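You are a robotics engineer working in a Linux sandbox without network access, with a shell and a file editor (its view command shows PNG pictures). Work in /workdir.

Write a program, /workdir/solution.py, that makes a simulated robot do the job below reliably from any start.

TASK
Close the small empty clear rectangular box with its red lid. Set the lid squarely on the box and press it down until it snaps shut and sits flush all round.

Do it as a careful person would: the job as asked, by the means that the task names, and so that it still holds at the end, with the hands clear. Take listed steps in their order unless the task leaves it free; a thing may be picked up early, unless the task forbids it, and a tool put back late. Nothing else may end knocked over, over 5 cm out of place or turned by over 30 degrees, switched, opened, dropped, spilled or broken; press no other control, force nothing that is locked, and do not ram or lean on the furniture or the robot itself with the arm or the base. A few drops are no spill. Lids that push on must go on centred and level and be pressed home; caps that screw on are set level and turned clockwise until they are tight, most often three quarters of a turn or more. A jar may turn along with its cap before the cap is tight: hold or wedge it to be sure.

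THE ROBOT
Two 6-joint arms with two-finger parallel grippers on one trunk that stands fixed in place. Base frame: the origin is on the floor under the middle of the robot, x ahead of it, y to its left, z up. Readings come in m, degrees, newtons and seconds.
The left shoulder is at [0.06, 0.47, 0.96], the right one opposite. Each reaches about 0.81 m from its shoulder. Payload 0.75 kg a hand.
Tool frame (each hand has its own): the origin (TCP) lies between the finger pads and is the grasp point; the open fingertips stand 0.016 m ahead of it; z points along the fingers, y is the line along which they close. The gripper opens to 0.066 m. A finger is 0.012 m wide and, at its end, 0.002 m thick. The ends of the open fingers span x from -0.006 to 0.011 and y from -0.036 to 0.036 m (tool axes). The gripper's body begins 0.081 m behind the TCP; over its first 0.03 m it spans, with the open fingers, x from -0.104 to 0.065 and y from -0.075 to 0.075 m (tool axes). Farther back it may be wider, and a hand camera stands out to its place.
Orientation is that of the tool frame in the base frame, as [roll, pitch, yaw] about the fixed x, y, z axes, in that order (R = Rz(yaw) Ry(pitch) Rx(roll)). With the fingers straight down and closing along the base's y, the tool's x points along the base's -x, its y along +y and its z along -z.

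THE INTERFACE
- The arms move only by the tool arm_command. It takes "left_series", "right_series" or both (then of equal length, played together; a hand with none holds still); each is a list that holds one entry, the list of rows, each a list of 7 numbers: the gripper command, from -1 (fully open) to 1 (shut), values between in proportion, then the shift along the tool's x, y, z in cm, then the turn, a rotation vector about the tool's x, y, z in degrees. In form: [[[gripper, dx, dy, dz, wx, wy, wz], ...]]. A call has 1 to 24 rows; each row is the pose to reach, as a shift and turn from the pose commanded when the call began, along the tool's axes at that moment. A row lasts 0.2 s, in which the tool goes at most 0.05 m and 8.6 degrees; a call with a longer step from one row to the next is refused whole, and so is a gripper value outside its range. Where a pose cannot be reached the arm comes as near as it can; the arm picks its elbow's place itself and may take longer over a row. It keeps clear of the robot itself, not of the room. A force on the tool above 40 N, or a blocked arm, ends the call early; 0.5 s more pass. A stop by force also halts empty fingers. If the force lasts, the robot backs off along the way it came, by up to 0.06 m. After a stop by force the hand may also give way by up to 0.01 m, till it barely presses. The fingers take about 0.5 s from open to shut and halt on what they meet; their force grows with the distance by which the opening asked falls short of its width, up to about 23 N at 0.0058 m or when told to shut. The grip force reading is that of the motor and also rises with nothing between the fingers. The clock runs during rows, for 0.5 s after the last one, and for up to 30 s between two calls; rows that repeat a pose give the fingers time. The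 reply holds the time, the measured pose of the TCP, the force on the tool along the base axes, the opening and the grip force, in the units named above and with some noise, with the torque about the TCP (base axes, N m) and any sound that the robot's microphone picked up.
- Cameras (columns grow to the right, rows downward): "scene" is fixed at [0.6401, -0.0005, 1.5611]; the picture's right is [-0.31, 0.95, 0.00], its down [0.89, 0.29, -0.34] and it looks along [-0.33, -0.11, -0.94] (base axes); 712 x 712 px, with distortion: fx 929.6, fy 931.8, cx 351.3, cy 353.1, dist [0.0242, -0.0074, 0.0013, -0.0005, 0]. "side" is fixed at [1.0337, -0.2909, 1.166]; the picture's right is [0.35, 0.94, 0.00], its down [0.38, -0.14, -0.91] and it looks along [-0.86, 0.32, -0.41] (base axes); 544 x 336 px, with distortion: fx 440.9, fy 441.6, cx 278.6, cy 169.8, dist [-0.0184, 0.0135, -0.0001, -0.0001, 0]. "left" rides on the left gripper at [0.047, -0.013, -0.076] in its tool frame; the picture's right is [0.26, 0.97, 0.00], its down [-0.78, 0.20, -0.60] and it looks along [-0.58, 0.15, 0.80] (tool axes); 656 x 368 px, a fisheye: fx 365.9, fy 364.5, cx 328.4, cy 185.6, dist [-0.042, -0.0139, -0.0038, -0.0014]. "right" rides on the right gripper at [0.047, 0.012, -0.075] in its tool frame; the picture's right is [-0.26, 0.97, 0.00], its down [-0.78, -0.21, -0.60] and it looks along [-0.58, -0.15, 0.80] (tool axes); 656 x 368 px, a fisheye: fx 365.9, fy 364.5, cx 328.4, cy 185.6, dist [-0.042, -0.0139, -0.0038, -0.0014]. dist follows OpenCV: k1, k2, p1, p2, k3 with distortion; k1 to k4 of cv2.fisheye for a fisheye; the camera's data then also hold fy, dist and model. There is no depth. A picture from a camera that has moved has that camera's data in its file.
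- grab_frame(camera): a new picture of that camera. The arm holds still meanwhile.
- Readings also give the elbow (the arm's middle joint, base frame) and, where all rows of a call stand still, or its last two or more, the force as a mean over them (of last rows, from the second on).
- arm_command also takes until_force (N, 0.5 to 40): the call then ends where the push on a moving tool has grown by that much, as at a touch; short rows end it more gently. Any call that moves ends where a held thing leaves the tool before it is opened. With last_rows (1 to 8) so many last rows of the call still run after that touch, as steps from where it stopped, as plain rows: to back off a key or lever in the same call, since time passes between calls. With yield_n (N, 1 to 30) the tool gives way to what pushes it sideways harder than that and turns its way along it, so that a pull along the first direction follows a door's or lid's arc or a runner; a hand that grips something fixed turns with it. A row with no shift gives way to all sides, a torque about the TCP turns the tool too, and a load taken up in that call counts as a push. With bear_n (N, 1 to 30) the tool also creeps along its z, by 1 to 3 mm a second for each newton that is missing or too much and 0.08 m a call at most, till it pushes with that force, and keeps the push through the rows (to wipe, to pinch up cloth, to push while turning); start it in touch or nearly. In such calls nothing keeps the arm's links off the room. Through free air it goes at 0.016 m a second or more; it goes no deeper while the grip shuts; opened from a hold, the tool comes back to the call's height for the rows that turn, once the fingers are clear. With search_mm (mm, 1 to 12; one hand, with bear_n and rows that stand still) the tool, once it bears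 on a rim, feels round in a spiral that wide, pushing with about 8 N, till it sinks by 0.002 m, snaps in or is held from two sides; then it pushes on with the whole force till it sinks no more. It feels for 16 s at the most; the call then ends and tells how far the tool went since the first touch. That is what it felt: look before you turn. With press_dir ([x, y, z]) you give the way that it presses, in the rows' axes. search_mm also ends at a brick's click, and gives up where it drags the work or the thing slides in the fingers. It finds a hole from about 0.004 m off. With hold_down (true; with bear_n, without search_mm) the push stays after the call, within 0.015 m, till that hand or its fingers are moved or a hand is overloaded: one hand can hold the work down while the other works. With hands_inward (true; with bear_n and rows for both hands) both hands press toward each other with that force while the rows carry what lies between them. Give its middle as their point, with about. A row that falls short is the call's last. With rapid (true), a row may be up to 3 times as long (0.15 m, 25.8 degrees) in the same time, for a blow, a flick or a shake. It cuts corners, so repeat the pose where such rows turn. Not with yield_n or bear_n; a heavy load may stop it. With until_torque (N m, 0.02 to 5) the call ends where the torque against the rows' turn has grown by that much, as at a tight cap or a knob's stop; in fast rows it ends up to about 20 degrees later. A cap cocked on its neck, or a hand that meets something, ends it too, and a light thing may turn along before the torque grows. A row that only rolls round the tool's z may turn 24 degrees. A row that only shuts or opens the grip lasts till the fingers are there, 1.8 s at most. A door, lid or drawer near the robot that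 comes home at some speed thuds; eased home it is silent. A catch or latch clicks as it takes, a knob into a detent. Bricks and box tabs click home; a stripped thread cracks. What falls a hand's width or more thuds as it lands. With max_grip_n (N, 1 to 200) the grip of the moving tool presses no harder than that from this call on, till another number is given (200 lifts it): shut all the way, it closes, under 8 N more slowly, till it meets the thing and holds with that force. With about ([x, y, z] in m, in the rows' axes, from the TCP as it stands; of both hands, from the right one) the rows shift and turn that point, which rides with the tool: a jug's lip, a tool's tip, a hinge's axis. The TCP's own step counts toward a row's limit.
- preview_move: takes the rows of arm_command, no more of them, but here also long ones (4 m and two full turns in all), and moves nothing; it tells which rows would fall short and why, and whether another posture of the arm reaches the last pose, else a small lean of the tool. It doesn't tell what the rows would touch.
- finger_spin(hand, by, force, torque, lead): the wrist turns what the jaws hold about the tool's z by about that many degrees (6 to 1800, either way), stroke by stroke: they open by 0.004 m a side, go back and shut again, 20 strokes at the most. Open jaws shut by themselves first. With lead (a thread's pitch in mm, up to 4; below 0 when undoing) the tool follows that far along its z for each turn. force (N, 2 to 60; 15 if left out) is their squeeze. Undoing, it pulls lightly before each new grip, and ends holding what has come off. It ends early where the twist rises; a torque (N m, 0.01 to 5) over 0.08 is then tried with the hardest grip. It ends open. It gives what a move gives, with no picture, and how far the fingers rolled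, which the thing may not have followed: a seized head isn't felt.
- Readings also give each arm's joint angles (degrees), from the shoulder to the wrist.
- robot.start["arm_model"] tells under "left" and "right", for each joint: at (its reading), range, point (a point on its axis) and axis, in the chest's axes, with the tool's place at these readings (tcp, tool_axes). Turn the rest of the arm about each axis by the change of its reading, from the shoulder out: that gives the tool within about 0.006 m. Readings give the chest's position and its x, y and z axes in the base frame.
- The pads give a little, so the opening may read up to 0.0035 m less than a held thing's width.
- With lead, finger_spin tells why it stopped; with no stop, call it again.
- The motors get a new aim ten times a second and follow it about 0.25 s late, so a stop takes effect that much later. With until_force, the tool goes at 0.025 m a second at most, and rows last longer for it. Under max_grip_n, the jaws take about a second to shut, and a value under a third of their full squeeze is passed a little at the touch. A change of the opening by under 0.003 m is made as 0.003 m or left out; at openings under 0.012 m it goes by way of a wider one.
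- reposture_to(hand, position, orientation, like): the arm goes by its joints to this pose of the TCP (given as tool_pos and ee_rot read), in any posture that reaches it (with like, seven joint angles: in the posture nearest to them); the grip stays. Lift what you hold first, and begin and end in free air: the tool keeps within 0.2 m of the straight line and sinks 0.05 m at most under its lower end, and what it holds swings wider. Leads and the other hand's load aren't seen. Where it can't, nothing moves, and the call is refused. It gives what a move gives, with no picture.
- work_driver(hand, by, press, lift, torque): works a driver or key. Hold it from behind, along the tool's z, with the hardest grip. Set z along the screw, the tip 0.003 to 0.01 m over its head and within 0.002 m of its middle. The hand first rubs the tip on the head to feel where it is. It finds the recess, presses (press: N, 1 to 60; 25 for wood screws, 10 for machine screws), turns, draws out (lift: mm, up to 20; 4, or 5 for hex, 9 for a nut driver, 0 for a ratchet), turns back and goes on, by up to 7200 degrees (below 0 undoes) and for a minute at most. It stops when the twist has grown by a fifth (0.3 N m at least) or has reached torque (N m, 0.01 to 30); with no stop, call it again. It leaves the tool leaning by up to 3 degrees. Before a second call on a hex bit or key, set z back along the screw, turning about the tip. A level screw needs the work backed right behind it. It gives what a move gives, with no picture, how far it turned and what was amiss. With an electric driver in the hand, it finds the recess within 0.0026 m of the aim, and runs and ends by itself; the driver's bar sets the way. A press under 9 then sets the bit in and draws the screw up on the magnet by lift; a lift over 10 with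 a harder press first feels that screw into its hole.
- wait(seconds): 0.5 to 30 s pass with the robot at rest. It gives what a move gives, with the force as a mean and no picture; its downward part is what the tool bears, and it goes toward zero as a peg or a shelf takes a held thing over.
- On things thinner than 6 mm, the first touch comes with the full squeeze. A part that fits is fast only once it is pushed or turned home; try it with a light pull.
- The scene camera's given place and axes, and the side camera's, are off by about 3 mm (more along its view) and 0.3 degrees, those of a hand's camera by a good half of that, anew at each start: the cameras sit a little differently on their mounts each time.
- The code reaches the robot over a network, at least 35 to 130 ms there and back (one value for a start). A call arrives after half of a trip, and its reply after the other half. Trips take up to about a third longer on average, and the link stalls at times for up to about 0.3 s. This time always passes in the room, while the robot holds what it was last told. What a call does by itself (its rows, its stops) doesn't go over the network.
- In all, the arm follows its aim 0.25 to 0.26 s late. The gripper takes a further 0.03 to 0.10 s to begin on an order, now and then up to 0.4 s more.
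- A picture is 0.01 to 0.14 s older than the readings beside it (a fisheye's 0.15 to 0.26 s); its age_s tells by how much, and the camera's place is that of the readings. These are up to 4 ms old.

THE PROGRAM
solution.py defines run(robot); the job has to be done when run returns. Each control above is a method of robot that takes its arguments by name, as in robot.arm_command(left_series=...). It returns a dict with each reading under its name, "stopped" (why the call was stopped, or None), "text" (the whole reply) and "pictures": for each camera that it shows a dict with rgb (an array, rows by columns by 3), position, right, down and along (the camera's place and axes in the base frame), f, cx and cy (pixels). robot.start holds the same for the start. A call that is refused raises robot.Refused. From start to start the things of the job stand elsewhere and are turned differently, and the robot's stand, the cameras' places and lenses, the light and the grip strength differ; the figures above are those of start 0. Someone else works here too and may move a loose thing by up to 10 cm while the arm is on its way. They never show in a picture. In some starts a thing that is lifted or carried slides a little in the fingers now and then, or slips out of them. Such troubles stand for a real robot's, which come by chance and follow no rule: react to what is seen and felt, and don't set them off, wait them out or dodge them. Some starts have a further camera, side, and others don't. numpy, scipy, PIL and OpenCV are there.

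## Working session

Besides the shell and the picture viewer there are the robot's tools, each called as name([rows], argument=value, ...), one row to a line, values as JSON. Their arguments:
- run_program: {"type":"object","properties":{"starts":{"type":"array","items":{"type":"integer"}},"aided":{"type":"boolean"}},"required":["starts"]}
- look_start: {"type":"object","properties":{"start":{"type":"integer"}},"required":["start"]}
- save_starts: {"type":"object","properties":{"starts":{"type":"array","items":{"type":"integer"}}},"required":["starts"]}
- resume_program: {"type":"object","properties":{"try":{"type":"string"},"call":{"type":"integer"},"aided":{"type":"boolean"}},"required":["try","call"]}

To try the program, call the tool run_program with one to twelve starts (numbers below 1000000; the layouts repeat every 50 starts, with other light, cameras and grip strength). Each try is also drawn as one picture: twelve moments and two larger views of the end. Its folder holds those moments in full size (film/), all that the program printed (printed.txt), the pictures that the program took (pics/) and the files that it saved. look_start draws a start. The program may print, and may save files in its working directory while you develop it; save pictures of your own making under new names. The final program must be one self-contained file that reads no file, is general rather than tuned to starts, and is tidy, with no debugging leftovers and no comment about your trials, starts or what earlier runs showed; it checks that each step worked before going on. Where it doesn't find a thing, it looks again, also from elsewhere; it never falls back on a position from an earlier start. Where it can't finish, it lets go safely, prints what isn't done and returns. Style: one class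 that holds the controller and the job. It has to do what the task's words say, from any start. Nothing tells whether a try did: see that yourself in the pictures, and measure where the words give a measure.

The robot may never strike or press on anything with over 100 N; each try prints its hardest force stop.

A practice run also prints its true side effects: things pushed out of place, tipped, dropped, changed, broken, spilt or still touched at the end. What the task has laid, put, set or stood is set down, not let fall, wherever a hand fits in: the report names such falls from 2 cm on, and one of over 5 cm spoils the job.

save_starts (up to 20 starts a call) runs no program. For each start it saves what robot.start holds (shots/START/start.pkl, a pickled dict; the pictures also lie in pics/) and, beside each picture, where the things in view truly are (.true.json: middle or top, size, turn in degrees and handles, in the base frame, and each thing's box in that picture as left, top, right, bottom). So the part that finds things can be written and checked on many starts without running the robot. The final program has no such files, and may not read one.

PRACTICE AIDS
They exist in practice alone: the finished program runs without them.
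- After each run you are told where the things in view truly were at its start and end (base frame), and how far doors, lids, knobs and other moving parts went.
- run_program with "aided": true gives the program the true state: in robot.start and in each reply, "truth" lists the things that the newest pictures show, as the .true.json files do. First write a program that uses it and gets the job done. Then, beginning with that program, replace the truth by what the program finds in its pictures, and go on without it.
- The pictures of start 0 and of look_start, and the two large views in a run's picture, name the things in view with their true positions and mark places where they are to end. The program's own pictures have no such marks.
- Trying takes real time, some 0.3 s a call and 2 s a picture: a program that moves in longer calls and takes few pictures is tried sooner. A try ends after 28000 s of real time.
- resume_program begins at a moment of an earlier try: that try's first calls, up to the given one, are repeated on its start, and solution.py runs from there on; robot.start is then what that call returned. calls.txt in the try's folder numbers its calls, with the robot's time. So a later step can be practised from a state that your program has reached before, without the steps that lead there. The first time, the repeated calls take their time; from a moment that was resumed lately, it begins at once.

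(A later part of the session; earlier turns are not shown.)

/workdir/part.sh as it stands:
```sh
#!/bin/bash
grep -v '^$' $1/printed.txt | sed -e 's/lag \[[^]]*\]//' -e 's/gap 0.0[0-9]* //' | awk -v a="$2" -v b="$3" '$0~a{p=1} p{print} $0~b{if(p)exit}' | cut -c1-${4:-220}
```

```bash
cd /workdir && ./part.sh runs/027_start172 '^== survey call 0' '^== survey call 10' 200; cat ol.py; ls runs/027_start172/pics | head -12
```

```text
== survey call 0 t 0.0
    1 r err [-1.1 -0.3  2.9  0.9 -1.2 -0.1] q [  3. -17. 115.   1.  81.   3.] F [12.2, 2.4, 4.0]   box [0.415, 0.105, 0.75] 164.0 t0 lid [0.53, -0.106, 0.738] -135.0 t0
    2 l err [-2.1  0.4  2.8 -0.6 -0.9  0.4] q [  4. -17. 115.   1.  81.   4.] F [13.5, -2.3, 0.9]   box [0.415, 0.105, 0.75] 164.0 t0
  [3] lid scene share 0.88 [ 0.533  -0.1117  0.7202] rpy [-0.  -0.1 45.2] d [ -5.   -3.7 -21.3   0.1  -0.1   0.2]  box [0.415, 0.105, 0.75] 164.0 t0
  [3] lid scene share 0.88 [ 0.533  -0.1118  0.7201] rpy [-0.  -0.2 45.2] d [-0.  -0.  -0.1  0.1 -0.1  0. ]  box [0.415, 0.105, 0.75] 164.0 t0
  [3] lid scene share 0.89 [ 0.5329 -0.1118  0.72  ] rpy [-0.  -0.4 45.2] d [-0.  -0.  -0.1  0.1 -0.1 -0. ]  box [0.415, 0.105, 0.75] 164.0 t0
  [3] lid scene share 0.97 [ 0.532  -0.1145  0.7083] rpy [-13.   10.3  45.1] d [ -6.   -6.5 -33.2 -16.4  -2.    1.3]  box [0.415, 0.105, 0.75] 164.0 t0
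  [3] lid scene share 0.97 [ 0.5322 -0.1153  0.7064] rpy [-21.7  10.6  45.9] d [ 0.2 -0.8 -1.8 -6.2 -5.9  2.3]  box [0.415, 0.105, 0.75] 164.0 t0
  [3] lid scene share 0.98 [ 0.5318 -0.1134  0.7096] rpy [-1.7 13.8 45.2] d [-0.4  1.9  3.1 11.5 16.2 -4.9]  box [0.415, 0.105, 0.75] 164.0 t0
  box [ 0.5336 -0.1093  0.7516] rpy [ 0.   0.  45.1]
== pick call 3 t 5.8
  plan 5.0 right [ 0.5318 -0.1134  0.7096] rpy [-1.7 13.8 45.2] 22 0.9 s
== take call 3 t 5.8 right [ 0.5318 -0.1134  0.7096] rpy [-1.7 13.8 45.2] 22 0.001 0.002
    4 r err [-0.9 -0.3 -1.4  0.2  0.2 -0.3] q [ 36.  25.  82.   0.  64. -10.] F [-14.3, -11.3, -1.3]   box [0.415, 0.105, 0.75] 164.0 t0 lid [0.53, -0.106, 0.738] -135.0 t0
    5 r err [-1.2  1.2 -0.6  0.4 -0.  -0.1] q [ 36.  34.  90.   0.  48. -10.] F [2.7, 1.5, 6.0]   box [0.415, 0.105, 0.75] 164.0 t0 lid [0.53, -0.106, 0.738] -135.0 t0
  [6] lid right share 0.98 [ 0.5319 -0.1113  0.7282] rpy [ 2.   0.9 42.5] d [ 0.1  2.  18.7 11.6 -6.8 -3.1]  box [0.415, 0.105, 0.75] 164.0 t0 lid [0.53, -0.106, 0.738] -135.0 t0
     cal right [ 1.5  3.1 -6.8 -5.5 12.3  1.2] rest [-27.8   0.4   1.9  -0.3   3.9  -0.6]
    7 r err [-0.1  0.5  1.   0.3 -0.2  0.1] q [ 34.  32. 108.   7.  20. -12.] F [3.7, 2.6, 6.5]  
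  [8] lid right share 0.94 [ 0.5332 -0.0924  0.6994] rpy [ 1.2 13.2 47.8] d [  1.4  21.  -10.1   2.4   1.6   1.9]  box [0.415, 0.105, 0.75] 164.0 t0 lid [0.53, -0.106, 0.738] -135.0 t0
Trouble: the lid is not where it was
== recover call 8 t 16.5
    9 r err [-0.6 -2.4  0.1  0.2  0.3 -0.4] q [ 33.  14. 101.   4.  43.  -9.] F [-0.4, -0.1, -9.9]   box [0.415, 0.105, 0.75] 164.0 t0 lid [0.53, -0.106, 0.738] -135.0 t0
    10 r err [-0.9 -1.5  4.9  0.9 -1.  -0.2] q [  3. -17. 115.   1.  81.   3.] F [12.8, 0.9, 3.1]   box [0.415, 0.105, 0.75] 164.0 t0
== survey call 10 t 21.6
"""overlay lid refits: ol.py run n..."""
from rim import *
import sys
class B(BoxCloser):
    def __init__(s): s.lid_parts=s.make_lid()
    def red_edges(s,view,read,offsets,scale,normals):
        o,f=super().red_edges(view,read,offsets,scale,normals); s.o,s.f=o,f; return o,f
def guess(r,v):
    if 'sight_held' in r['stage']: return r['held'][r['cam']]
    return min([r['lid'],r['lid']@BoxCloser.ABOUT_FACE],key=lambda l:norm(apply(l,(-0.085,0,0))-v.pose[:3,3]))
if __name__=='__main__':
  o=[]; b=B()
  for a in sys.argv[1:]:
    run,ns=a.split(':'); ns=[int(x) for x in ns.split(',')]
    for r in recs('runs/'+run):
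        if r['n'] in ns:
            v=view_of(r); g=guess(r,v); f=b.fit_lid(v,[g],*((5,(1.5,1.5)) if 'sight_held' in r['stage'] else ()))
            print(run,r['n'],round(f.share,2),between(g,f.pose))
            K=2; x0,x1,y0,y1=190,520,40,368; ims=[]
            for src in (255*(np.clip(v.rgb[...,::-1],0,255)/255)**0.6,cv2.cvtColor(np.clip(v.red*500,0,255).astype(np.uint8),cv2.COLOR_GRAY2BGR)):
                im=cv2.resize(src[y0:y1,x0:x1].astype(np.uint8),None,fx=K,fy=K,interpolation=cv2.INTER_CUBIC)
                P=b.project(v,apply(f.pose,b.lid_outline(apply(inv(f.pose),v.pose[:3,3]))[0]))
                for k,p in enumerate(P):
                    k=min(k,len(b.f)-1); c=(0,255,0) if b.f[k] and abs(b.o[k])<1 else (0,255,255) if b.f[k] else (255,0,0)
                    cv2.circle(im,tuple(np.round((p-[x0,y0]+0.5)*K-0.5).astype(int)),1,c,-1)
                ims.append(im)
            o.append(np.vstack(ims))
  cv2.imwrite('v/a.png',np.hstack(o))
000_left.json
000_left.png
000_right.json
000_right.png
000_scene.json
000_scene.png
000_side.json
000_side.png
004_scene.json
004_scene.png
008_right.json
008_right.png
```

```bash
cd /workdir && ./part.sh runs/027_start172 '^== put call 110' '^== survey call 17' 200 | grep -v '     cal' | grep -v 'lid scene' | cut -c1-190 | head -120
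```

```text
== put call 110 t 187.5 left [0.4235 0.103  0.7516] rpy [  0.    0.  -14.7]
== carry call 110 t 187.5 left [0.4133 0.1057 0.8223] rpy [  0.  -10.  -14.7]
    111 l err [-0.8 -0.2  1.4  0.  -0.   0.2] q [ 61.  23. 118. -64.  30. 101.] F [7.7, -10.3, -9.4]   box [0.425, 0.104, 0.75] 165.0 t0 lid [0.422, 0.105, 0.834] -14.0 t9
  [112] lid left share 1.00 [0.4273 0.1026 0.8231] rpy [ -0.2  -9.9 -14.6] d [-0.1  0.   0.2 -0.2  0.1 -0.3]  box [0.425, 0.104, 0.75] 165.0 t0 lid [0.422, 0.105, 0.834] -14.0 t9
  held: tip front [-79.2   1.   -6.9] rot [ -0.1 -25.8  -0.2] gap 0.0488
    113 l err [-0.8 -0.2  1.1 -0.1  0.1  0.1] q [ 63.  22. 120. -65.  30. 104.] F [7.2, -11.7, -9.4]   box [0.425, 0.104, 0.75] 165.0 t0 lid [0.407, 0.108, 0.834] -14.0 t9
  [114] lid left share 1.00 [0.4126 0.1057 0.8232] rpy [ -0.1  -9.9 -14.7] d [-0.   0.1 -0.2 -0.   0.1 -0.1]  box [0.425, 0.104, 0.75] 165.0 t0 lid [0.407, 0.108, 0.834] -14.0 t9
  held: tip front [-79.1   0.9  -6.9] rot [ -0.  -25.9  -0.2] gap 0.0488
    116 l err [-1.6  0.1  0.   0.1 -0.  -0. ] q [ 63.  22. 121. -68.  30. 106.] F [1.5, -1.2, 5.5]  
  [117] lid left share 0.98 [0.4118 0.1055 0.8222] rpy [  0.1  -9.9 -14.7] d [ 0.2 -0.2 -0.1  0.1  0.   0.1]  box [0.425, 0.104, 0.75] 165.0 t0 lid [0.406, 0.108, 0.83] -15.0 t10
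  held: tip front [-79.3   1.1  -6.8] rot [ -0.1 -25.9  -0.2] gap 0.0488
  BOXFIT left wide share 0.35 d [-17.7  12.4  12.1  -1.5  -1.1   1.1] rel [ 9.6 -9.4 58.2  1.2 -8.5 -1.1] true [-19.4  -0.6  49.5] yaw 0.0 tilt 10
== find_box_again call 117 t 193.1 left
    118 l err [-2.7  2.2 -1.4  0.3  0.2 -0.1] q [ 63.   8. 116. -44.  41.  78.] F [0.8, -1.9, -9.7]   box [0.425, 0.104, 0.75] 165.0 t0 lid [0.404, 0.109, 0.935] -15.0 t10
    119 l err [-2.5 -2.5  2.8 -0.6 -0.  -0.2] q [ 35.   7. 117. -43.  41.  78.] F [5.6, -5.1, -6.1]   box [0.425, 0.104, 0.75] 165.0 t0 lid [0.53, 0.314, 0.939] 13.0 t10
  box [0.43   0.1026 0.7516] rpy [  0.    0.  165.8]
    121 l err [-0.9  2.9  4.4 -0.5 -0.1  0.5] q [ 63.   6. 117. -43.  42.  78.] F [2.1, -3.0, -3.9]   box [0.425, 0.104, 0.75] 165.0 t0 lid [0.4, 0.112, 0.942] -14.0 t10
== deliver call 121 t 203.4 left
  [122] lid left share 1.00 [0.4048 0.11   0.9333] rpy [ -0.7  -9.6 -14.4] d [-0.2  0.2  0.   0.   0.1  0. ]  box [0.425, 0.104, 0.75] 165.0 t0 lid [0.4, 0.112, 0.942] -14.0 t10
  held: tip front [-79.1   1.1  -7.1] rot [ -0.2 -26.   -0.3] gap 0.0488
== put call 122 t 203.4 left [0.43   0.1026 0.7516] rpy [  0.    0.  -14.2]
== carry call 122 t 203.4 left [0.4194 0.1052 0.8223] rpy [  0.  -10.  -14.2]
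    123 l err [0.1 0.3 0.2 0.2 0.1 0.1] q [ 64.  22. 122. -69.  31. 109.] F [-0.1, -1.3, 5.5]   box [0.425, 0.104, 0.75] 165.0 t0 lid [0.399, 0.113, 0.829] -14.0 t10
  [124] lid left share 0.97 [0.4046 0.1098 0.8218] rpy [ -0.   -9.9 -14.1] d [-0.4 -0.6  0.2 -0.2  0.   0.2]  box [0.425, 0.104, 0.75] 165.0 t0 lid [0.399, 0.113, 0.829] -14.0 t10
  held: tip front [-78.9   2.   -7.3] rot [ -0.1 -26.   -0.5] gap 0.0488
    125 l err [-2.2  3.6 -2.4  0.2  0.3  0.1] q [ 62.  23. 120. -68.  30. 106.] F [-7.2, 9.5, 5.0]   box [0.425, 0.104, 0.75] 165.0 t0 lid [0.412, 0.113, 0.827] -14.0 t9
  [126] lid left share 0.99 [0.4175 0.1091 0.8193] rpy [  0.3  -9.6 -14.2] d [ 0.1  0.1 -0.1  0.2 -0.  -0. ]  box [0.425, 0.104, 0.75] 165.0 t0 lid [0.412, 0.113, 0.827] -14.0 t9
  held: tip front [-79.    1.8  -7.2] rot [ -0.2 -26.   -0.4] gap 0.0488
    128 l err [-1.3  5.1 -2.9  0.8  0.2  0.1] q [ 62.  23. 120. -68.  30. 106.] F [-3.7, 10.4, 5.3]  
    129 l err [-0.9 -1.7 -0.5 -0.   0.  -0.2] q [ 62.  23. 119. -68.  30. 106.] F [-3.4, 5.4, 4.3]  
  [130] lid left share 0.96 [0.4185 0.1033 0.8219] rpy [ -0.  -10.  -14.4] d [ 0.1 -0.   0.1 -0.  -0.  -0. ]  box [0.425, 0.104, 0.75] 165.0 t0 lid [0.413, 0.106, 0.83] -14.0 t10
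  held: tip front [-79.1   1.8  -7.2] rot [ -0.2 -26.   -0.4] gap 0.0488
  BOXFIT left wide share 0.43 d [ 19.6 -12.4  -0.5  -1.9   0.7  -2.2] rel [-33.8   1.3  70.8   2.2 -10.2   1.8] true [-12.1  -1.5  49.5] yaw 1.0 tilt 10
== find_box_again call 130 t 211.5 left
    131 l err [-1.1  0.9  0.4 -0.4 -0.3  0.2] q [ 62.   9. 115. -45.  41.  79.] F [2.6, 0.0, -10.1]   box [0.425, 0.104, 0.75] 165.0 t0 lid [0.412, 0.106, 0.938] -14.0 t11
    132 l err [ 0.2 -2.9  5.2 -0.9 -0.4 -0.1] q [ 35.   8. 115. -44.  41.  79.] F [7.2, -6.0, -5.1]   box [0.425, 0.104, 0.75] 165.0 t0 lid [0.541, 0.315, 0.944] 14.0 t11
  box [0.43   0.1026 0.7516] rpy [  0.    0.  165.8]
    134 l err [-0.   0.8  5.7 -0.7 -0.4  0.2] q [ 63.   7. 115. -44.  41.  79.] F [0.9, 2.7, -5.9]   box [0.425, 0.104, 0.75] 165.0 t0 lid [0.411, 0.105, 0.95] -14.0 t12
== deliver call 134 t 221.8 left
  [135] lid left share 0.97 [0.4162 0.103  0.9408] rpy [ -1.9 -10.9 -13.8] d [ 0.  -0.  -0.3  0.1  0.1 -0. ]  box [0.425, 0.104, 0.75] 165.0 t0 lid [0.411, 0.105, 0.95] -14.0 t12
  held: tip front [-79.    1.8  -7.1] rot [ -0.2 -26.1  -0.4] gap 0.0488
== put call 135 t 221.8 left [0.43   0.1026 0.7516] rpy [  0.    0.  -14.2]
== carry call 135 t 221.8 left [0.4192 0.1053 0.8223] rpy [ -0.  -10.  -14.2]
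    136 l err [ 1.8 -1.3  0.7 -0.2  0.   0.1] q [ 63.  23. 119. -67.  31. 107.] F [-1.3, 3.5, 5.1]   box [0.425, 0.104, 0.75] 165.0 t0 lid [0.412, 0.105, 0.83] -14.0 t10
  [137] lid left share 0.97 [0.4179 0.1019 0.8226] rpy [ -0.3 -10.1 -13.7] d [-0.1  0.2  0.3 -0.1 -0.   0. ]  box [0.425, 0.104, 0.75] 165.0 t0 lid [0.412, 0.105, 0.83] -14.0 t10
  held: tip front [-78.9   1.7  -7.4] rot [ -0.2 -26.1  -0.4] gap 0.0488
    138 l err [-0.2 -1.3  1.8 -0.2  0.2  0.1] q [ 62.  23. 119. -67.  30. 106.] F [5.6, -12.6, -9.3]   box [0.425, 0.104, 0.75] 165.0 t0 lid [0.413, 0.106, 0.832] -14.0 t10
  [139] lid left share 0.96 [0.4194 0.1041 0.8239] rpy [ -0.2  -9.8 -14. ] d [ 0.2 -0.  -0.1  0.1  0.   0.1]  box [0.425, 0.104, 0.75] 165.0 t0 lid [0.413, 0.106, 0.832] -14.0 t10
  held: tip front [-79.1   1.8  -7.3] rot [ -0.2 -26.1  -0.5] gap 0.0488
    141 l err [-0.2 -0.8 -0.1 -0.2  0.3  0.2] q [ 62.  23. 119. -68.  30. 106.] F [0.1, -1.6, 5.9]  
  [142] lid left share 0.99 [0.4189 0.1047 0.8222] rpy [ -0.2  -9.7 -14. ] d [-0.3 -0.1  0.2 -0.   0.   0. ]  box [0.425, 0.104, 0.75] 165.0 t0 lid [0.413, 0.108, 0.83] -14.0 t10
  held: tip front [-78.8   2.   -7.6] rot [ -0.2 -26.2  -0.5] gap 0.0488
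  BOXFIT left wide share 0.55 d [ 6.1 -5.2  7.2 -1.   2.3 -2.2] rel [-20.7   0.4  62.8   1.5 -11.7   2.2] true [-12.6   0.4  49.5] yaw 1.0 tilt 10
    143 l err [-0.1 -0.1 -0.1  0.1 -0.1 -0.2] q [ 61.  26. 118. -72.  29. 110.] F [-6.7, 8.7, 6.0]  
  [144] lid left share 0.99 [0.4312 0.1021 0.8058] rpy [  0.1 -10.1 -14.6] d [ 0.5  0.1 -0.4 -0.1 -0.1 -0.1]  box [0.425, 0.104, 0.75] 165.0 t0 lid [0.425, 0.105, 0.814] -15.0 t10
  held: tip front [-79.3   1.6  -6.9] rot [ -0.2 -26.1  -0.4] gap 0.0488
  BOXFIT left near share 0.20 d [ 9.2 -4.8 -8.8 -0.5 -0.7  0.3] rel [-7.9  1.8 63.2  0.4 -9.4 -0.6] true [-0.2  1.  33.5] yaw 0.0 tilt 10
    145 l err [ 8.4 -2.1 16.1 -0.9 -1.7 -0.3] q [ 61.  27. 119. -78.  29. 117.] F [0.4, 0.9, 21.5]  
    146 l err [ 4.1 -2.4 12.8 -0.7 -1.4  0.1] q [ 62.  27. 119. -78.  29. 117.] F [-5.3, 8.6, 32.4]  
   !! 147 stopped in row 4 (left hand): the force on the tool passed its limit at 40 N (the readings are from after the stop); the commanded pose is now the measured one
    147 l err [ 4.1 -3.  12.8 -0.8 -1.6 -0. ] q [ 62.  27. 119. -78.  30. 117.] F [-0.6, 0.4, -0.2]  
Trouble: the left arm was stopped: stopped in row 4 (left hand): the force on the tool passed its limit at 40 N (the readings are from after the stop); the commanded pose is now the measured
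== recover call 147 t 235.7
== deliver call 147 t 235.7 left
  [148] lid left share 0.66 [0.4233 0.0978 0.8018] rpy [ -0.6  -8.1 -15.7] d [-1.4 -4.1 -2.7  0.7  3.5 -1.5]  box [0.421, 0.103, 0.759] 165.0 t8 lid [0.42, 0.104, 0.807] -14.0 t6
  held: tip front [-78.    4.   -9.2] rot [  0.6 -29.7   0.9] gap 0.0488
== find_box_again call 148 t 235.7 left
    149 l err [-5.  -5.5  0.4 -1.3  0.7 -0.4] q [ 63.   9. 115. -46.  39.  81.] F [1.8, -1.0, -9.1]   box [0.424, 0.103, 0.75] 164.0 t0 lid [0.416, 0.097, 0.935] -15.0 t7
    150 l err [ 0.5 -6.2  3.8 -1.8 -0.2  0.2] q [ 35.   9. 114. -45.  39.  81.] F [11.0, -8.9, -4.5]   box [0.424, 0.103, 0.75] 164.0 t0 lid [0.549, 0.306, 0.939] 14.0 t7
== pull_box call 150 t 242.6
    151 r err [-2.1 -0.3 -0.9 -0.1 -0.3  0.5] q [57. 41. 57. -0. 62. -0.] F [-12.6, -21.9, -1.9]   box [0.424, 0.103, 0.75] 164.0 t0 lid [0.548, 0.307, 0.939] 14.0 t7
    152 r err [-0.2 -0.2 -1.8 -0.2 -0.3  0.2] q [57. 48. 54. -0. 58. -0.] F [-14.9, -21.6, -0.6]   box [0.424, 0.103, 0.75] 164.0 t0 lid [0.548, 0.307, 0.939] 14.0 t7
  box None
    154 l err [ 9.6 12.7  3.4 -1.2  0.8  3.9] q [ 61.   8. 115. -43.  39.  82.] F [11.7, 13.2, -6.8]   box [0.424, 0.103, 0.75] 164.0 t0 lid [0.425, 0.111, 0.941] -10.0 t7
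Trouble: the right arm cannot reach along that way
== recover call 154 t 253.0
== let_go call 154 t 253.0 right
    156 r err [-2.2 -1.9 -9.4 -0.9 -0.   0.4] q [58. 43. 63. -1. 56. -3.] F [15.6, 25.5, -5.4]   box [0.424, 0.103, 0.75] 164.0 t0 lid [0.409, 0.09, 0.947] -13.0 t8
    157 r err [ -2.8  -6.7 -29.2  -3.    1.1   0.5] q [58. 42. 59. -1. 62. -4.] F [0.7, 2.9, -20.4]   box [0.424, 0.103, 0.75] 164.0 t0 lid [0.407, 0.09, 0.968] -12.0 t17
    158 r err [-2.  -3.2  2.2  1.  -1.2  0.2] q [  3. -17. 115.   1.  81.   2.] F [13.5, 2.1, 3.2]   box [0.424, 0.103, 0.75] 164.0 t0 lid [0.406, 0.091, 0.969] -12.0 t17
== deliver call 158 t 263.1 left
  [159] lid left share 0.35 [0.4118 0.0814 0.9512] rpy [ -8.3  -8.  -14. ] d [ 0.1  0.   0.3 -1.3  0.8  0.7]  box [0.424, 0.103, 0.75] 164.0 t0 lid [0.406, 0.091, 0.969] -12.0 t17
  [159] lid left share 0.99 [0.4107 0.0874 0.96  ] rpy [ -8.  -14.6 -11.9] d [-1.   6.   9.1 -2.5 -5.8  2.8]  box [0.424, 0.103, 0.75] 164.0 t0 lid [0.406, 0.091, 0.969] -12.0 t17
  held: tip front [-78.5   2.6 -10.3] rot [  0.6 -23.2  -1.3] gap 0.049
== find_box_again call 159 t 263.1 left
    160 l err [-5.  -3.6  1.4 -1.1  0.6 -0.2] q [ 64.   6. 114. -43.  38.  81.] F [4.0, -4.1, -8.5]   box [0.424, 0.103, 0.75] 164.0 t0 lid [0.402, 0.088, 0.97] -12.0 t18
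    161 l err [-0.1 -6.5  4.2 -2.  -0.2  0.2] q [ 36.   6. 114. -41.  37.  81.] F [10.9, -9.1, -3.4]   box [0.424, 0.103, 0.75] 164.0 t0 lid [0.54, 0.291, 0.975] 17.0 t19
== pull_box call 161 t 268.6
    162 r err [-0.  -0.2 -0.2  0.1 -0.4  0.5] q [57. 41. 57. -0. 62. -0.] F [-12.8, -21.6, -2.3]   box [0.424, 0.103, 0.75] 164.0 t0 lid [0.539, 0.292, 0.975] 17.0 t19
    163 r err [-1.6 -0.5 -0.9 -0.  -0.4  0.8] q [57. 47. 55. -0. 58. -1.] F [-13.4, -21.5, 0.1]   box [0.424, 0.103, 0.75] 164.0 t0 lid [0.539, 0.292, 0.975] 17.0 t19
  box None
   !! 165 heard: thud
   !! 165 stopped in row 14 (left hand): the held thing left the tool; the commanded pose is now the measured one
    165 l err [-5.2 -3.4  6.3 -1.6  0.5 -0.1] q [ 64.   5. 114. -40.  37.  81.] F [1.4, 0.4, 0.4]   box [0.424, 0.103, 0.75] 164.0 t0 lid [0.554, 0.122, 0.738] 116.0 t0
Trouble: the left arm was stopped: stopped in row 14 (left hand): the held thing left the tool; the commanded pose is now the measured one
== recover call 165 t 279.7
== let_go call 165 t 279.7 right
    167 r err [-0.9 -1.9  3.5 -0.1 -0.4  0.6] q [57. 41. 63. -0. 56. -1.] F [15.3, 23.7, -1.6]   box [0.424, 0.103, 0.75] 164.0 t0 lid [0.554, 0.122, 0.738] 116.0 t0
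    168 r err [-1.3 -2.2  3.3 -0.2 -0.4  0.3] q [57. 39. 60. -1. 61. -1.] F [-0.6, -0.9, -9.2]   box [0.424, 0.103, 0.75] 164.0 t0 lid [0.554, 0.122, 0.738] 116.0 t0
    169 r err [ 1.6 -6.3  7.4  1.  -1.6  0.5] q [  2. -17. 114.   1.  81.   1.] F [14.2, 1.1, 2.6]   box [0.424, 0.103, 0.75] 164.0 t0 lid [0.554, 0.122, 0.738] 116.0 t0
== let_go call 169 t 289.8 left
    171 l err [-5.5 -3.   0.2 -1.1  0.5 -0.6] q [ 68.   1. 115. -39.  39.  83.] F [6.7, -13.8, -3.1]   box [0.424, 0.103, 0.75] 164.0 t0 lid [0.554, 0.122, 0.738] 116.0 t0
    172 l err [ 4.3 -3.5  3.2 -1.7 -1.8  0.3] q [  3. -17. 115.   2.  80.   3.] F [11.2, -2.6, -1.0]   box [0.424, 0.103, 0.75] 164.0 t0
== survey call 172 t 298.2
```

```bash
cd /workdir && ./part.sh runs/027_start173 '^== press' 'The box' 200 | grep -v '     cal' | grep -v 'lid scene' | cut -c1-190; grep BOXFIT runs/027_start165/printed.txt; cat rim.py ob.py
```

```text
== press call 43 t 68.3
    44 l err [-0.9 -0.5 -0.5 -0.2  0.1  0. ] q [44. 36. 62.  0. 62.  0.] F [-11.4, 10.7, -1.3]   box [0.529, 0.018, 0.75] 43.0 t0 lid [0.529, 0.018, 0.781] -137.0 t0
    45 l err [-1.9 -1.6  1.  -0.3 -0.1  0. ] q [44. 40. 69.  0. 51.  0.] F [3.5, -2.9, 6.5]   box [0.529, 0.018, 0.75] 43.0 t0 lid [0.529, 0.018, 0.781] -137.0 t0
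  [46] lid left share 0.97 [0.5299 0.0247 0.7669] rpy [ 2.   0.2 41.6] d [ 1.3  2.6 -3.5  1.3  1.5 -1.1]  box [0.529, 0.018, 0.75] 43.0 t0 lid [0.529, 0.018, 0.781] -137.0 t0
    47 l err [ 1.6  1.  -2.   0.2  0.2  0.2] q [43. 63. 34.  1. 66. -2.] F [-27.1, 25.6, 0.9]  
    48 l err [ 1.5 -2.1  5.7 -0.4 -0.7 -0.1] q [43. 63. 35.  1. 63. -2.] F [8.7, -8.1, 4.4]  
    49 l err [-1.3 -0.5 -1.2 -0.1  0.  -0.1] q [43. 63. 36.  1. 63. -2.] F [-15.2, 14.4, 2.0]  
    50 l err [-1.5 -0.4  3.  -0.1  0.3 -0.1] q [43. 63. 36.  1. 62. -2.] F [-19.7, 18.0, 7.4]   box [0.529, 0.018, 0.75] 43.0 t0 lid [0.53, 0.017, 0.781] -137.0 t0
    51 l err [-0.9 -1.9  6.7 -0.4 -0.1 -0.1] q [43. 64. 36.  1. 62. -2.] F [-11.8, 9.2, 8.6]   box [0.531, 0.016, 0.75] 43.0 t0 lid [0.531, 0.016, 0.78] -137.0 t0
    52 l err [ 2.5 -4.8 10.8 -1.1 -0.9 -0.2] q [43. 64. 36.  1. 61. -2.] F [0.4, -1.0, 9.0]   box [0.534, 0.014, 0.75] 43.0 t0 lid [0.534, 0.014, 0.78] -137.0 t0
    53 l err [ 4.6 -6.6 14.7 -1.5 -1.4 -0.2] q [43. 63. 38.  1. 59. -2.] F [24.1, -25.1, 1.6]   box [0.534, 0.014, 0.75] 43.0 t0 lid [0.535, 0.014, 0.78] -137.0 t0
    54 l err [ 6.6 -8.  18.4 -2.  -1.8 -0.2] q [43. 62. 39.  1. 58. -2.] F [19.3, -18.6, 13.2]   box [0.535, 0.014, 0.75] 43.0 t0 lid [0.535, 0.014, 0.78] -137.0 t0
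    55 l err [ 7.8 -8.8 22.3 -2.2 -2.1 -0.2] q [43. 62. 41.  1. 57. -2.] F [20.6, -18.4, 13.8]   box [0.535, 0.014, 0.75] 43.0 t0 lid [0.535, 0.014, 0.78] -137.0 t0
   !! 56 heard: snap
    56 l err [ 8.2 -9.  25.5 -2.4 -2.4 -0.2] q [43. 61. 42.  1. 56. -2.] F [-15.8, 14.5, 12.2]   box [0.535, 0.014, 0.75] 43.0 t0 lid [0.535, 0.014, 0.779] -137.0 t0
    57 l err [-3.1  2.4 -8.4  0.6  0.9 -0.1] q [43. 62. 35.  1. 66. -2.] F [-25.4, 24.2, 0.0]   box [0.533, 0.015, 0.75] 43.0 t0 lid [0.533, 0.015, 0.779] -137.0 t0
== survey call 57 t 93.4
   !! 58 stopped in row 3 (left hand): the force on the tool passed its limit at 40 N (the readings are from after the stop); the commanded pose is now the measured one
    58 l err [ 31.6 -27.3 -86.2   0.1   0.3  -0. ] q [43. 57. 41.  1. 65. -2.] F [-22.7, 20.8, -0.5]   box [0.533, 0.015, 0.75] 43.0 t0 lid [0.533, 0.015, 0.779] -137.0 t0
Trouble: the left arm was stopped: stopped in row 3 (left hand): the force on the tool passed its limit at 40 N (the readings are from after the stop); the commanded pose is now the measured
== recover call 58 t 94.5
    59 l err [ 1.9 -3.9 -6.8 -0.3 -0.4 -0.1] q [43. 41. 56.  1. 66. -2.] F [22.2, -20.1, -0.4]   box [0.533, 0.015, 0.75] 43.0 t0 lid [0.533, 0.015, 0.779] -137.0 t0
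    60 l err [ 1.8 -1.6 -1.9 -1.2 -1.5 -0.1] q [  3. -17. 116.   1.  79.   3.] F [14.8, -1.7, 3.5]   box [0.533, 0.015, 0.75] 43.0 t0
== survey call 60 t 100.1
The box is shut.
  BOXFIT left wide share 0.44 d [-8.1 11.8 -6.8  1.5 -3.1 -0.5] rel [13.2 -3.1 78.7 -2.8 -8.2  0.6] true [ -2.2  -2.3 100.5] yaw 1.0 tilt 11
  BOXFIT left wide share 0.34 d [-8.9 14.2 -4.   1.9 -0.7 -0.5] rel [  4.2  -4.2  74.   -1.7 -10.3   0.9] true [-4.5 -0.  94.5] yaw 1.0 tilt 13
  BOXFIT left near share 0.09 d [ 2.6 -0.1  0.7  0.1  0.  -0.2] rel [ -0.4  -2.   54.1  -0.2 -10.1  -0.3] true [ 7.6 -4.  79.5] yaw 1.0 tilt 13
  BOXFIT left wide share 0.98 d [ 5.5 -4.3  6.5 -2.5 -3.5  0.2] rel [ 5.7  1.1 58.3  1.2 -1.3 -0.1] true [ 2.7  1.3 62.5] yaw 0.0 tilt 3
  BOXFIT left near share 0.93 d [-2.2  0.1 -0.2 -0.3 -0.3 -0.1] rel [16.   0.8 53.8  0.3 -8.8 -0.4] true [15.2  0.9 51.5] yaw 0.0 tilt 8
from core import *
import pickle,json,glob,os
from PIL import Image
np.set_printoptions(precision=2,suppress=True,linewidth=200)
def load(f):
    p=json.load(open(f[:-4]+'.json')); p['rgb']=np.array(Image.open(f).convert('RGB')); return p
def recs(run):
    rec=pickle.load(open(run+'/rec.pkl','rb')); fs=sorted(f for f in glob.glob(run+'/pics/*.png') if not os.path.basename(f).startswith('000'))
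    assert len(fs)==len(rec),(len(fs),len(rec))
    for r,f in zip(rec,fs): r['file']=f
    return rec
def view_of(r):
    v=BoxCloser.make_view(load(r['file'])); v.pose=r['pose']
    if 'clear' in r: v.clear=np.unpackbits(r['clear']).reshape(v.clear.shape)>0
    return v
def blank():
    b=BoxCloser.__new__(BoxCloser); b.lid_parts=b.make_lid(); return b
if __name__=='__main__':
    b=blank(); rec=recs('runs/013_start3'); o=[]
    for r in rec:
        if r['n'] in (43,48,51):
            v=view_of(r); box=r['box']
            if r['n']==43: box=raised(box,-0.022)@pose((0,0,0))
            def outline(eye):
                P,out=ring(*b.RIM,0.0045,0.002); N=unit(np.cross(np.cross([0,0,1],out),P-eye)); outline.N=N; return P,N
            def edges(view,read,offsets,scale):
                half=(2.5+2.5*abs(outline.N[:,2]))[:,None]*scale[:,None]
                ims=[(read(view.blue,offsets+s*(half-1.5)),read(view.blue,offsets+s*(half+1.5))) for s in (1,-1)]
                falls=[a-c for a,c in ims]
                off,best=b.peak(np.sqrt(np.prod(np.clip(falls,0,0.3)+0.01,0)),offsets)
                return off,best>0.03
            f=b.fit(v,box,outline,edges,(30,20,12,8,5,3),(10,3))
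            print(r['n'],between(box,f.pose),f.share)
            im=cv2.resize(np.clip(v.rgb[0:170,170:490,::-1],0,255).astype(np.uint8),None,fx=3,fy=3,interpolation=cv2.INTER_CUBIC)
            P,N=outline(apply(inv(f.pose),v.pose[:3,3]))
            for s in (1,-1):
                for p in b.project(v,apply(f.pose,P+s*N*(0.0025+0.0025*abs(N[:,2:])))):
                    cv2.circle(im,tuple(np.round((p-[170,0]+0.5)*3-0.5).astype(int)),1,(0,0,255),-1)
            o.append(im)
    cv2.imwrite('v/a.png',np.vstack(o))
"""refit box+lid on hand pictures and overlay: ob.py run n1 n2 ..."""
from rim import *
import sys
class B(BoxCloser):
    def __init__(s,r):
        s.lid_parts=s.make_lid(); s.r=r; s.v=view_of(r); s.arm=SimpleNamespace(name=r['cam'],held=inv(r['tool'])@r['held'][r['cam']]); s.fits=[]
    def tool(s,arm): return s.r['tool']
    def look(s,c): return s.v
    def holds_tab(s,a): return True
    def fit(s,view,guess,outline,edges,*a):
        f=super().fit(view,guess,outline,edges,*a); f.outline=outline; f.box=edges==s.bead_edges; s.fits.append(f); return f
def truth_rel(r,R):
    t={t['name']:t for t in r['truth'] or []}
    if 'lid' in t and 'sample box' in t:
        return np.r_[1000*pose(turn=(0,0,np.degrees(np.arctan2(R[1,0],R[0,0]))))[:3,:3].T@(np.array(t['lid']['centre'])-t['sample box']['centre']-[0,0,0.0305]),t['lid']['tilt'],(t['lid']['yaw']-t['sample box']['yaw']+90)%180-90]
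if __name__=='__main__':
    rec=recs(sys.argv[1]); ns=[int(x) for x in sys.argv[2:]]; o=[]
    for r in rec:
        if r['n'] in ns:
            b=B(r); v=b.v; seen=b.sight_box(b.arm,r['seat'],r['wide']); lid=r['tool']@b.arm.held
            f=max([f for f in b.fits if f.box],key=lambda f:f.share); seen=f.pose
            print(r['n'],'lidshare',[round(float(f.share),2) for f in b.fits if not f.box],'box',round(f.share,2),between(np.eye(4),inv(seen)@lid),truth_rel(r,seen))
            K=2.4; x0,x1,y0,y1=160,490,0,330
            im=cv2.resize(np.clip(v.rgb[y0:y1,x0:x1,::-1],0,255).astype(np.uint8),None,fx=K,fy=K,interpolation=cv2.INTER_CUBIC)
            dot=lambda px,c:[cv2.circle(im,tuple(np.round((p-[x0,y0]+0.5)*K-0.5).astype(int)),1,c,-1) for p in px]
            dot(b.project(v,apply(lid,b.lid_outline(apply(inv(lid),v.pose[:3,3]))[0])),(0,255,0))
            P,N=b.box_outline(apply(inv(seen),v.pose[:3,3]))
            for s in (1,-1): dot(b.project(v,apply(seen,P+s*N*np.interp(abs(N[:,2:]),(0,1),b.BEAD))),(255,0,0))
            cv2.putText(im,str(r['n']),(5,20),0,0.7,(0,255,255),2); o.append(im)
    while len(o)%2: o.append(0*o[0])
    cv2.imwrite('v/a.png',np.vstack([np.hstack(o[i:i+2]) for i in range(0,len(o),2)]))
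```

```bash
cd /workdir && ./part.sh runs/027_start165 '^== survey call 0' '^== find_box_again' 200 | grep -v 'held: tip' | cut -c1-190
```

```text
== survey call 0 t 0.0
    1 r err [ 0.  -1.   2.9  0.9 -1.  -0.3] q [  3. -17. 115.   1.  81.   3.] F [14.5, 0.5, 6.3]   box [0.419, 0.07, 0.75] 152.0 t0 lid [0.53, -0.177, 0.738] -135.0 t0
    2 l err [-0.8 -0.3  2.8 -1.  -0.9  0.2] q [  3. -17. 115.   1.  81.   3.] F [12.2, -1.9, 4.1]   box [0.419, 0.07, 0.75] 152.0 t0 lid [0.53, -0.177, 0.738] -135.0 t0
  [3] lid scene share 0.99 [ 0.5276 -0.1735  0.7223] rpy [ 0.   0.1 45.5] d [-2.4  0.5 10.8 -0.   0.1  0.5]  box [0.419, 0.07, 0.75] 152.0 t0 lid [0.53, -0.177, 0.738] -135.0 t0
  [3] lid scene share 0.98 [ 0.5276 -0.1735  0.7222] rpy [ 0.   0.2 45.5] d [ 0.   0.  -0.1 -0.1  0.1  0. ]  box [0.419, 0.07, 0.75] 152.0 t0 lid [0.53, -0.177, 0.738] -135.0 t0
  [3] lid scene share 0.99 [ 0.5276 -0.1735  0.7223] rpy [ 0.   0.3 45.5] d [-0.   0.   0.1 -0.1  0.1  0. ]  box [0.419, 0.07, 0.75] 152.0 t0 lid [0.53, -0.177, 0.738] -135.0 t0
  [3] lid scene share 1.00 [ 0.5278 -0.1735  0.7228] rpy [-2.5  2.6 45.3] d [-2.2  0.5 11.3 -3.6  0.1  0.3]  box [0.419, 0.07, 0.75] 152.0 t0 lid [0.53, -0.177, 0.738] -135.0 t0
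  [3] lid scene share 0.99 [ 0.5273 -0.1736  0.7209] rpy [ 3.5  4.9 45. ] d [-0.6 -0.2 -1.9  2.6  5.8 -0.7]  box [0.419, 0.07, 0.75] 152.0 t0 lid [0.53, -0.177, 0.738] -135.0 t0
  [3] lid scene share 0.99 [ 0.5272 -0.1734  0.7215] rpy [ 5.5  4.5 45. ] d [-0.1  0.2  0.6  1.7  1.1 -0.1]  box [0.419, 0.07, 0.75] 152.0 t0 lid [0.53, -0.177, 0.738] -135.0 t0
  box [0.4167 0.074  0.7643] rpy [  0.    0.  153.2]
== pick call 3 t 6.5
  plan 4.7 right [ 0.5276 -0.1735  0.7223] rpy [ 0.   0.  45.5] 18 3.4 s
== take call 3 t 6.5 right [ 0.5276 -0.1735  0.7223] rpy [ 0.   0.  45.5] 18 0.0 0.003
    4 r err [-1.5 -1.6 -1.9  0.3  0.1 -0.2] q [ 26.  10. 104.   8.  49. -23.] F [-11.2, -5.9, 0.5]   box [0.419, 0.07, 0.75] 152.0 t0 lid [0.53, -0.177, 0.738] -135.0 t0
    5 r err [-0.7  0.6  0.6  0.4 -0.2 -0.1] q [ 27.  24. 112.  13.  27. -30.] F [4.3, 1.3, 6.6]   box [0.419, 0.07, 0.75] 152.0 t0 lid [0.53, -0.177, 0.738] -135.0 t0
  [6] lid right share 0.97 [ 0.5318 -0.1763  0.7324] rpy [-0.6 -0.6 44.5] d [ 4.2 -2.8 10.1 -0.  -0.9 -0.9]  box [0.419, 0.07, 0.75] 152.0 t0 lid [0.53, -0.177, 0.738] -135.0 t0
     cal right [ 0.2  0.9  0.1  0.7 -0.  -1.1] rest [-0.5 -0.8  2.6 -0.3 -0.1 -0.1]
    7 r err [-2.1  0.3 -0.1  0.3  0.2  0.2] q [ 27.  31. 110.  15.  22. -31.] F [-12.2, -6.1, 6.7]  
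  [8] lid right share 1.01 [ 0.5271 -0.1738  0.7228] rpy [-0.  -0.2 45.5] d [-0.5 -0.3  0.5  0.1 -0.2  0. ]  box [0.419, 0.07, 0.75] 152.0 t0 lid [0.53, -0.177, 0.738] -135.0 t0
     cal right [ 0.2  0.9 -0.2  0.4  0.3 -0.9] rest [-0.9 -0.8  2.8 -0.3 -0.  -0.1]
    10 r err [0.  1.  0.  0.1 0.1 0.1] q [ 27.  34. 109.  15.  20. -31.] F [-12.2, -6.7, 6.7]  
  [11] lid right share 0.99 [ 0.5278 -0.1737  0.7223] rpy [-0.  -0.5 45.4] d [ 0.2 -0.2  0.   0.3 -0.4 -0. ]  box [0.419, 0.07, 0.75] 152.0 t0 lid [0.53, -0.177, 0.738] -135.0 t0
     cal right [ 0.2  0.9 -0.4  0.1  0.8 -0.6] rest [-1.5 -0.8  2.7 -0.2  0.1 -0. ]
    12 r err [-1.2  0.6 -0.9  0.1  0.3  0. ] q [ 27.  35. 109.  17.  19. -32.] F [-11.6, -6.0, 6.9]  
    13 r err [ 1.6  1.5  1.3  0.2 -0.4  0.1] q [ 27.  35. 108.  16.  18. -32.] F [-1.8, -2.1, -9.6]  
    14 r err [-1.3 -0.2 -0.4  0.1  0.3 -0.2] q [ 27.  35. 109.  16.  19. -32.] F [-2.6, -0.1, 4.0]  
    15 r err [-0.  -0.6  0.  -0.1 -0.1 -0.2] q [ 28.  36. 107.  14.  19. -30.] F [-14.4, -7.0, 5.5]   box [0.419, 0.07, 0.75] 152.0 t0 lid [0.53, -0.177, 0.738] -135.0 t0
    16 r err [-0.4 -0.7  0.5 -0.1  0.1 -0.2] q [ 28.  36. 106.  14.  20. -30.] F [-12.6, -8.0, 5.8]   box [0.419, 0.07, 0.75] 152.0 t0 lid [0.53, -0.177, 0.738] -135.0 t0
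  [18] lid right share 0.92 [ 0.5295 -0.1717  0.723 ] rpy [-0.2  0.1 44.7] d [-0.3 -0.3  0.4 -0.2 -0.1 -0.7]  box [0.419, 0.07, 0.75] 152.0 t0 lid [0.533, -0.175, 0.739] -136.0 t0
    19 r err [ 1.6  0.7  0.8  0.1 -0.3  0. ] q [ 28.  34. 106.  13.  21. -28.] F [11.2, 6.6, -10.7]  
== deliver call 19 t 34.9 right
  [20] lid right share 0.92 [ 0.5311 -0.1715  0.7388] rpy [-0.2  0.2 44.9] d [-0.1 -0.5 -0.5 -0.1  0.4  0.2]  box [0.419, 0.07, 0.75] 152.0 t0 lid [0.534, -0.175, 0.755] -135.0 t0
== hand_over call 20 t 34.9 right [ 0.4796 -0.061   0.8343] rpy [  0.   0. 100.] left 18
== carry call 20 t 34.9 right [ 0.4796 -0.061   0.8343] rpy [  0.   0. 100.]
    21 r err [ 0.9  0.1  0.2  0.1 -0.  -0. ] q [ 26.  21. 113.  26.  19. -41.] F [15.0, 8.7, -6.8]   box [0.419, 0.07, 0.75] 152.0 t0 lid [0.533, -0.176, 0.85] -135.0 t11
  [22] lid right share 0.87 [ 0.5316 -0.1717  0.8353] rpy [ -0.2 -10.2  44.4] d [-0.5 -0.2  0.8 -0.1 -0.2 -0.5]  box [0.419, 0.07, 0.75] 152.0 t0 lid [0.533, -0.176, 0.85] -136.0 t11
    23 r err [-1.1 -2.6 -1.9 -0.3  0.1 -0.5] q [ 26.  27.  99.  25.  38. -64.] F [-14.7, -8.2, 1.6]   box [0.419, 0.07, 0.75] 152.0 t0 lid [0.508, -0.123, 0.849] -108.0 t5
  [24] lid right share 0.92 [ 0.5049 -0.1192  0.8319] rpy [-1.7 -4.4 71.7] d [ 0.  -0.1 -0.  -0.4 -0.3 -0.5]  box [0.419, 0.07, 0.75] 152.0 t0 lid [0.508, -0.123, 0.849] -108.0 t5
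    25 r err [ 0.8 -3.  -2.8 -0.7 -0.1 -0.9] q [ 30.  40.  72.  19.  62. -78.] F [-20.8, -12.0, -0.8]   box [0.419, 0.07, 0.75] 152.0 t0 lid [0.486, -0.067, 0.841] -80.0 t5
  [26] lid right share 0.37 [ 0.4818 -0.0641  0.8301] rpy [-0.   0.5 99.1] d [ 0.  -0.2 -0.2  0.3  0.   0. ]  box [0.419, 0.07, 0.75] 152.0 t0 lid [0.486, -0.067, 0.841] -80.0 t5
  [26] lid right share 0.92 [ 0.4801 -0.0662  0.8236] rpy [-0.1  6.4 98.9] d [-1.6 -2.3 -6.7 -5.6 -0.9 -0.2]  box [0.419, 0.07, 0.75] 152.0 t0 lid [0.486, -0.067, 0.841] -80.0 t5
  [27] lid scene share 0.81 [ 0.4832 -0.0629  0.8336] rpy [  1.2   8.3 100.7] d [ 3.1  3.2 10.  -2.   0.9  1.6]  box [0.419, 0.07, 0.75] 152.0 t0 lid [0.486, -0.067, 0.841] -80.0 t5
     cal right [ 0.4  0.7 -1.3 -0.   1.8 -1.5] rest [-2.  -5.9  0.7 -0.8  0.2 -0.1]
    28 r err [ 0.2 -3.5 -3.9 -0.9  0.3 -0.5] q [ 28.  40.  77.  26.  58. -84.] F [20.5, 10.6, -5.4]  
    29 r err [ 1.  -2.5 -1.1 -0.6 -0.2 -0.6] q [ 28.  39.  77.  27.  58. -84.] F [20.1, 9.2, -5.3]  
    30 r err [-1.4 -0.5 -2.2 -0.1  0.4  0.1] q [ 28.  40.  77.  27.  58. -85.] F [-18.0, -9.0, 1.0]  
== take call 30 t 51.2 left [ 0.478  -0.0616  0.832 ] rpy [ -0.4  -0.1 -79.9] 18 0.001 0.0015
    31 l err [ 0.3  1.1 -2.9  0.   0.3  0.5] q [ 43.  38.  59.  12.  69. -40.] F [-16.4, 15.0, -2.7]   box [0.419, 0.07, 0.75] 152.0 t0 lid [0.481, -0.066, 0.841] -80.0 t2
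    32 l err [ 0.1  0.4 -0.9  0.2  0.   0.3] q [ 43.  39.  62.  12.  65. -40.] F [4.4, -2.4, 5.1]   box [0.419, 0.07, 0.75] 152.0 t0 lid [0.481, -0.066, 0.841] -80.0 t2
  [33] lid left share 0.98 [ 0.4763 -0.0621  0.8372] rpy [ -4.3   0.5 -82. ] d [-1.7 -0.4  5.2 -0.   3.9 -2.1]  box [0.419, 0.07, 0.75] 152.0 t0 lid [0.481, -0.066, 0.841] -80.0 t2
     cal left [ 1.1 -0.5  1.8 -2.7 -3.6  2.6] rest [ 5.9 -7.5  0.4 -1.3 -0.5 -0.3]
    34 l err [-0.7  0.5 -2.8  0.2  0.3  0.2] q [ 42.  47.  55.  16.  68. -44.] F [-18.2, 16.2, -0.6]  
  [35] lid left share 0.96 [ 0.478  -0.0601  0.8332] rpy [ -0.4  -0.  -79.7] d [-0.   1.6  1.2  0.1 -0.   0.2]  box [0.419, 0.07, 0.75] 152.0 t0 lid [0.481, -0.066, 0.841] -80.0 t2
     cal left [ 1.2 -0.3  1.6 -2.6 -3.7  2.3] rest [ 5.3 -7.4  0.8 -1.2 -0.4 -0.3]
    37 l err [ 0.1  0.1 -1.1  0.   0.2  0. ] q [ 42.  49.  55.  16.  66. -44.] F [-3.2, 4.1, 4.7]  
  [38] lid left share 0.96 [ 0.4781 -0.0612  0.8313] rpy [ -0.4  -0.1 -79.7] d [ 0.1  0.5 -0.6 -0.1 -0.   0.2]  box [0.419, 0.07, 0.75] 152.0 t0 lid [0.481, -0.065, 0.841] -80.0 t2
     cal left [ 1.2 -0.3  1.5 -2.5 -3.5  2.2] rest [ 4.9 -7.1  0.5 -1.2 -0.4 -0.3]
    39 l err [ 0.7 -1.6  2.8 -0.3 -0.4 -0.2] q [ 42.  49.  54.  16.  66. -44.] F [-15.0, 14.9, 1.0]  
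    40 l err [-1.8  0.7 -1.8  0.3  0.3 -0.1] q [ 42.  49.  55.  16.  66. -44.] F [4.4, -5.0, 4.8]  
    41 l err [ 0.6  1.  -1.   0.2  0.   0.1] q [ 42.  49.  54.  16.  66. -44.] F [-14.0, 12.1, 0.8]  
    42 l err [ 0.3  0.3 -0.5 -0.   0.1 -0. ] q [ 42.  51.  52.  16.  67. -43.] F [-18.8, 18.0, -0.4]   box [0.419, 0.07, 0.75] 152.0 t0 lid [0.481, -0.065, 0.841] -80.0 t2
    43 l err [ 1.4  0.1  0.1 -0.2  0.   0.1] q [ 43.  51.  51.  16.  67. -43.] F [-18.0, 17.5, 1.3]   box [0.419, 0.07, 0.75] 152.0 t0 lid [0.481, -0.065, 0.841] -80.0 t2
  [45] lid left share 0.95 [ 0.4792 -0.0621  0.8309] rpy [ -0.6  -0.2 -80.2] d [-0.6  1.2 -1.3 -0.   0.2 -0.4]  box [0.419, 0.07, 0.75] 152.0 t0 lid [0.482, -0.066, 0.84] -81.0 t2
== let_go call 45 t 71.8 right
    47 r err [ 0.4  0.5 -0.3  0.1 -0.1 -0. ] q [ 26.  38.  78.  27.  60. -86.] F [19.4, 10.1, -5.8]   box [0.419, 0.07, 0.75] 152.0 t0 lid [0.482, -0.066, 0.841] -81.0 t2
    48 r err [ 0.4 -0.7 -1.2  0.2 -0.1  0.1] q [ 26.  32.  71.  25.  71. -81.] F [-2.9, 0.3, -9.2]   box [0.419, 0.07, 0.75] 152.0 t0 lid [0.482, -0.067, 0.84] -81.0 t2
    49 r err [-0.6 -2.   3.2  0.8 -1.1  0.1] q [  3. -17. 115.   1.  81.   3.] F [13.8, 1.2, 2.4]   box [0.419, 0.07, 0.75] 152.0 t0 lid [0.482, -0.067, 0.84] -81.0 t2
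== deliver call 49 t 82.8 left
  [50] lid left share 0.92 [ 0.4782 -0.0628  0.8309] rpy [ -0.    0.2 -79.8] d [-0.3  0.5  0.3  0.6 -0.5  0.5]  box [0.419, 0.07, 0.75] 152.0 t0 lid [0.482, -0.067, 0.84] -81.0 t2
== put call 50 t 82.8 left [0.4167 0.074  0.7643] rpy [  0.    0.  -26.8]
== carry call 50 t 82.8 left [0.415  0.0748 0.8351] rpy [  0.  -10.  -26.8]
    51 l err [-0.1  0.2 -3.6  0.3  0.2  0.1] q [ 41.  48.  64.  27.  52. -54.] F [19.0, -16.8, -5.1]   box [0.419, 0.07, 0.75] 152.0 t0 lid [0.48, -0.067, 0.84] -81.0 t8
  [52] lid left share 0.88 [ 0.4775 -0.0621  0.8304] rpy [  0.2  -9.5 -79.5] d [-0.6  0.5  0.2  0.2 -0.2  0.3]  box [0.419, 0.07, 0.75] 152.0 t0 lid [0.48, -0.068, 0.84] -81.0 t8
    53 l err [ 0.5 -1.3  0.9 -0.3 -0.3 -0.2] q [ 46.  29.  99.  15.  27. -20.] F [12.8, -12.0, 0.0]   box [0.419, 0.07, 0.75] 152.0 t0 lid [0.451, 0.0, 0.846] -55.0 t10
  [54] lid left share 0.83 [0.4465 0.0041 0.8367] rpy [ -0.4 -10.5 -53.8] d [-0.3 -0.5  0.5 -0.3  0.3 -0.4]  box [0.419, 0.07, 0.75] 152.0 t0 lid [0.451, 0.0, 0.847] -55.0 t10
    55 l err [ 0.8 -1.4  3.2 -0.6 -0.3 -0.3] q [ 55.  20. 115. -32.  25.  56.] F [10.0, -9.5, -0.4]   box [0.419, 0.07, 0.75] 152.0 t0 lid [0.423, 0.074, 0.852] -28.0 t11
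  [56] lid left share 0.98 [0.4158 0.0731 0.8382] rpy [ -0.3 -10.2 -27. ] d [ 0.4  0.1 -0.9  0.2  0.3  0. ]  box [0.419, 0.07, 0.75] 152.0 t0 lid [0.423, 0.074, 0.852] -28.0 t11
  [57] lid scene share 0.67 [0.4168 0.0826 0.784 ] rpy [ -3.2  -0.2 -27.4] d [  1.    9.4 -54.2   2.   10.2  -0.6]  box [0.419, 0.07, 0.75] 152.0 t0 lid [0.423, 0.074, 0.852] -28.0 t11
     cal left [ 0.6  2.3  2.1 -2.8 -5.3  2.3] rest [ 5.3 -1.3  8.8 -0.6 -1.9 -0.1]
    58 l err [-0.9  0.6  1.1 -0.1 -0.1 -0.2] q [ 57.  16. 113. -28.  30.  53.] F [0.7, 2.3, -9.5]  
  [59] lid left share 0.98 [0.4147 0.0748 0.8365] rpy [ -0.  -10.3 -26.9] d [ 0.7 -0.3  0.  -0.1 -0.1  0. ]  box [0.419, 0.07, 0.75] 152.0 t0 lid [0.416, 0.069, 0.881] -27.0 t11
  BOXFIT left wide share 0.44 d [-8.1 11.8 -6.8  1.5 -3.1 -0.5] rel [13.2 -3.1 78.7 -2.8 -8.2  0.6] true [ -2.2  -2.3 100.5] yaw 1.0 tilt 11
== find_box_again call 59 t 93.9 left
```

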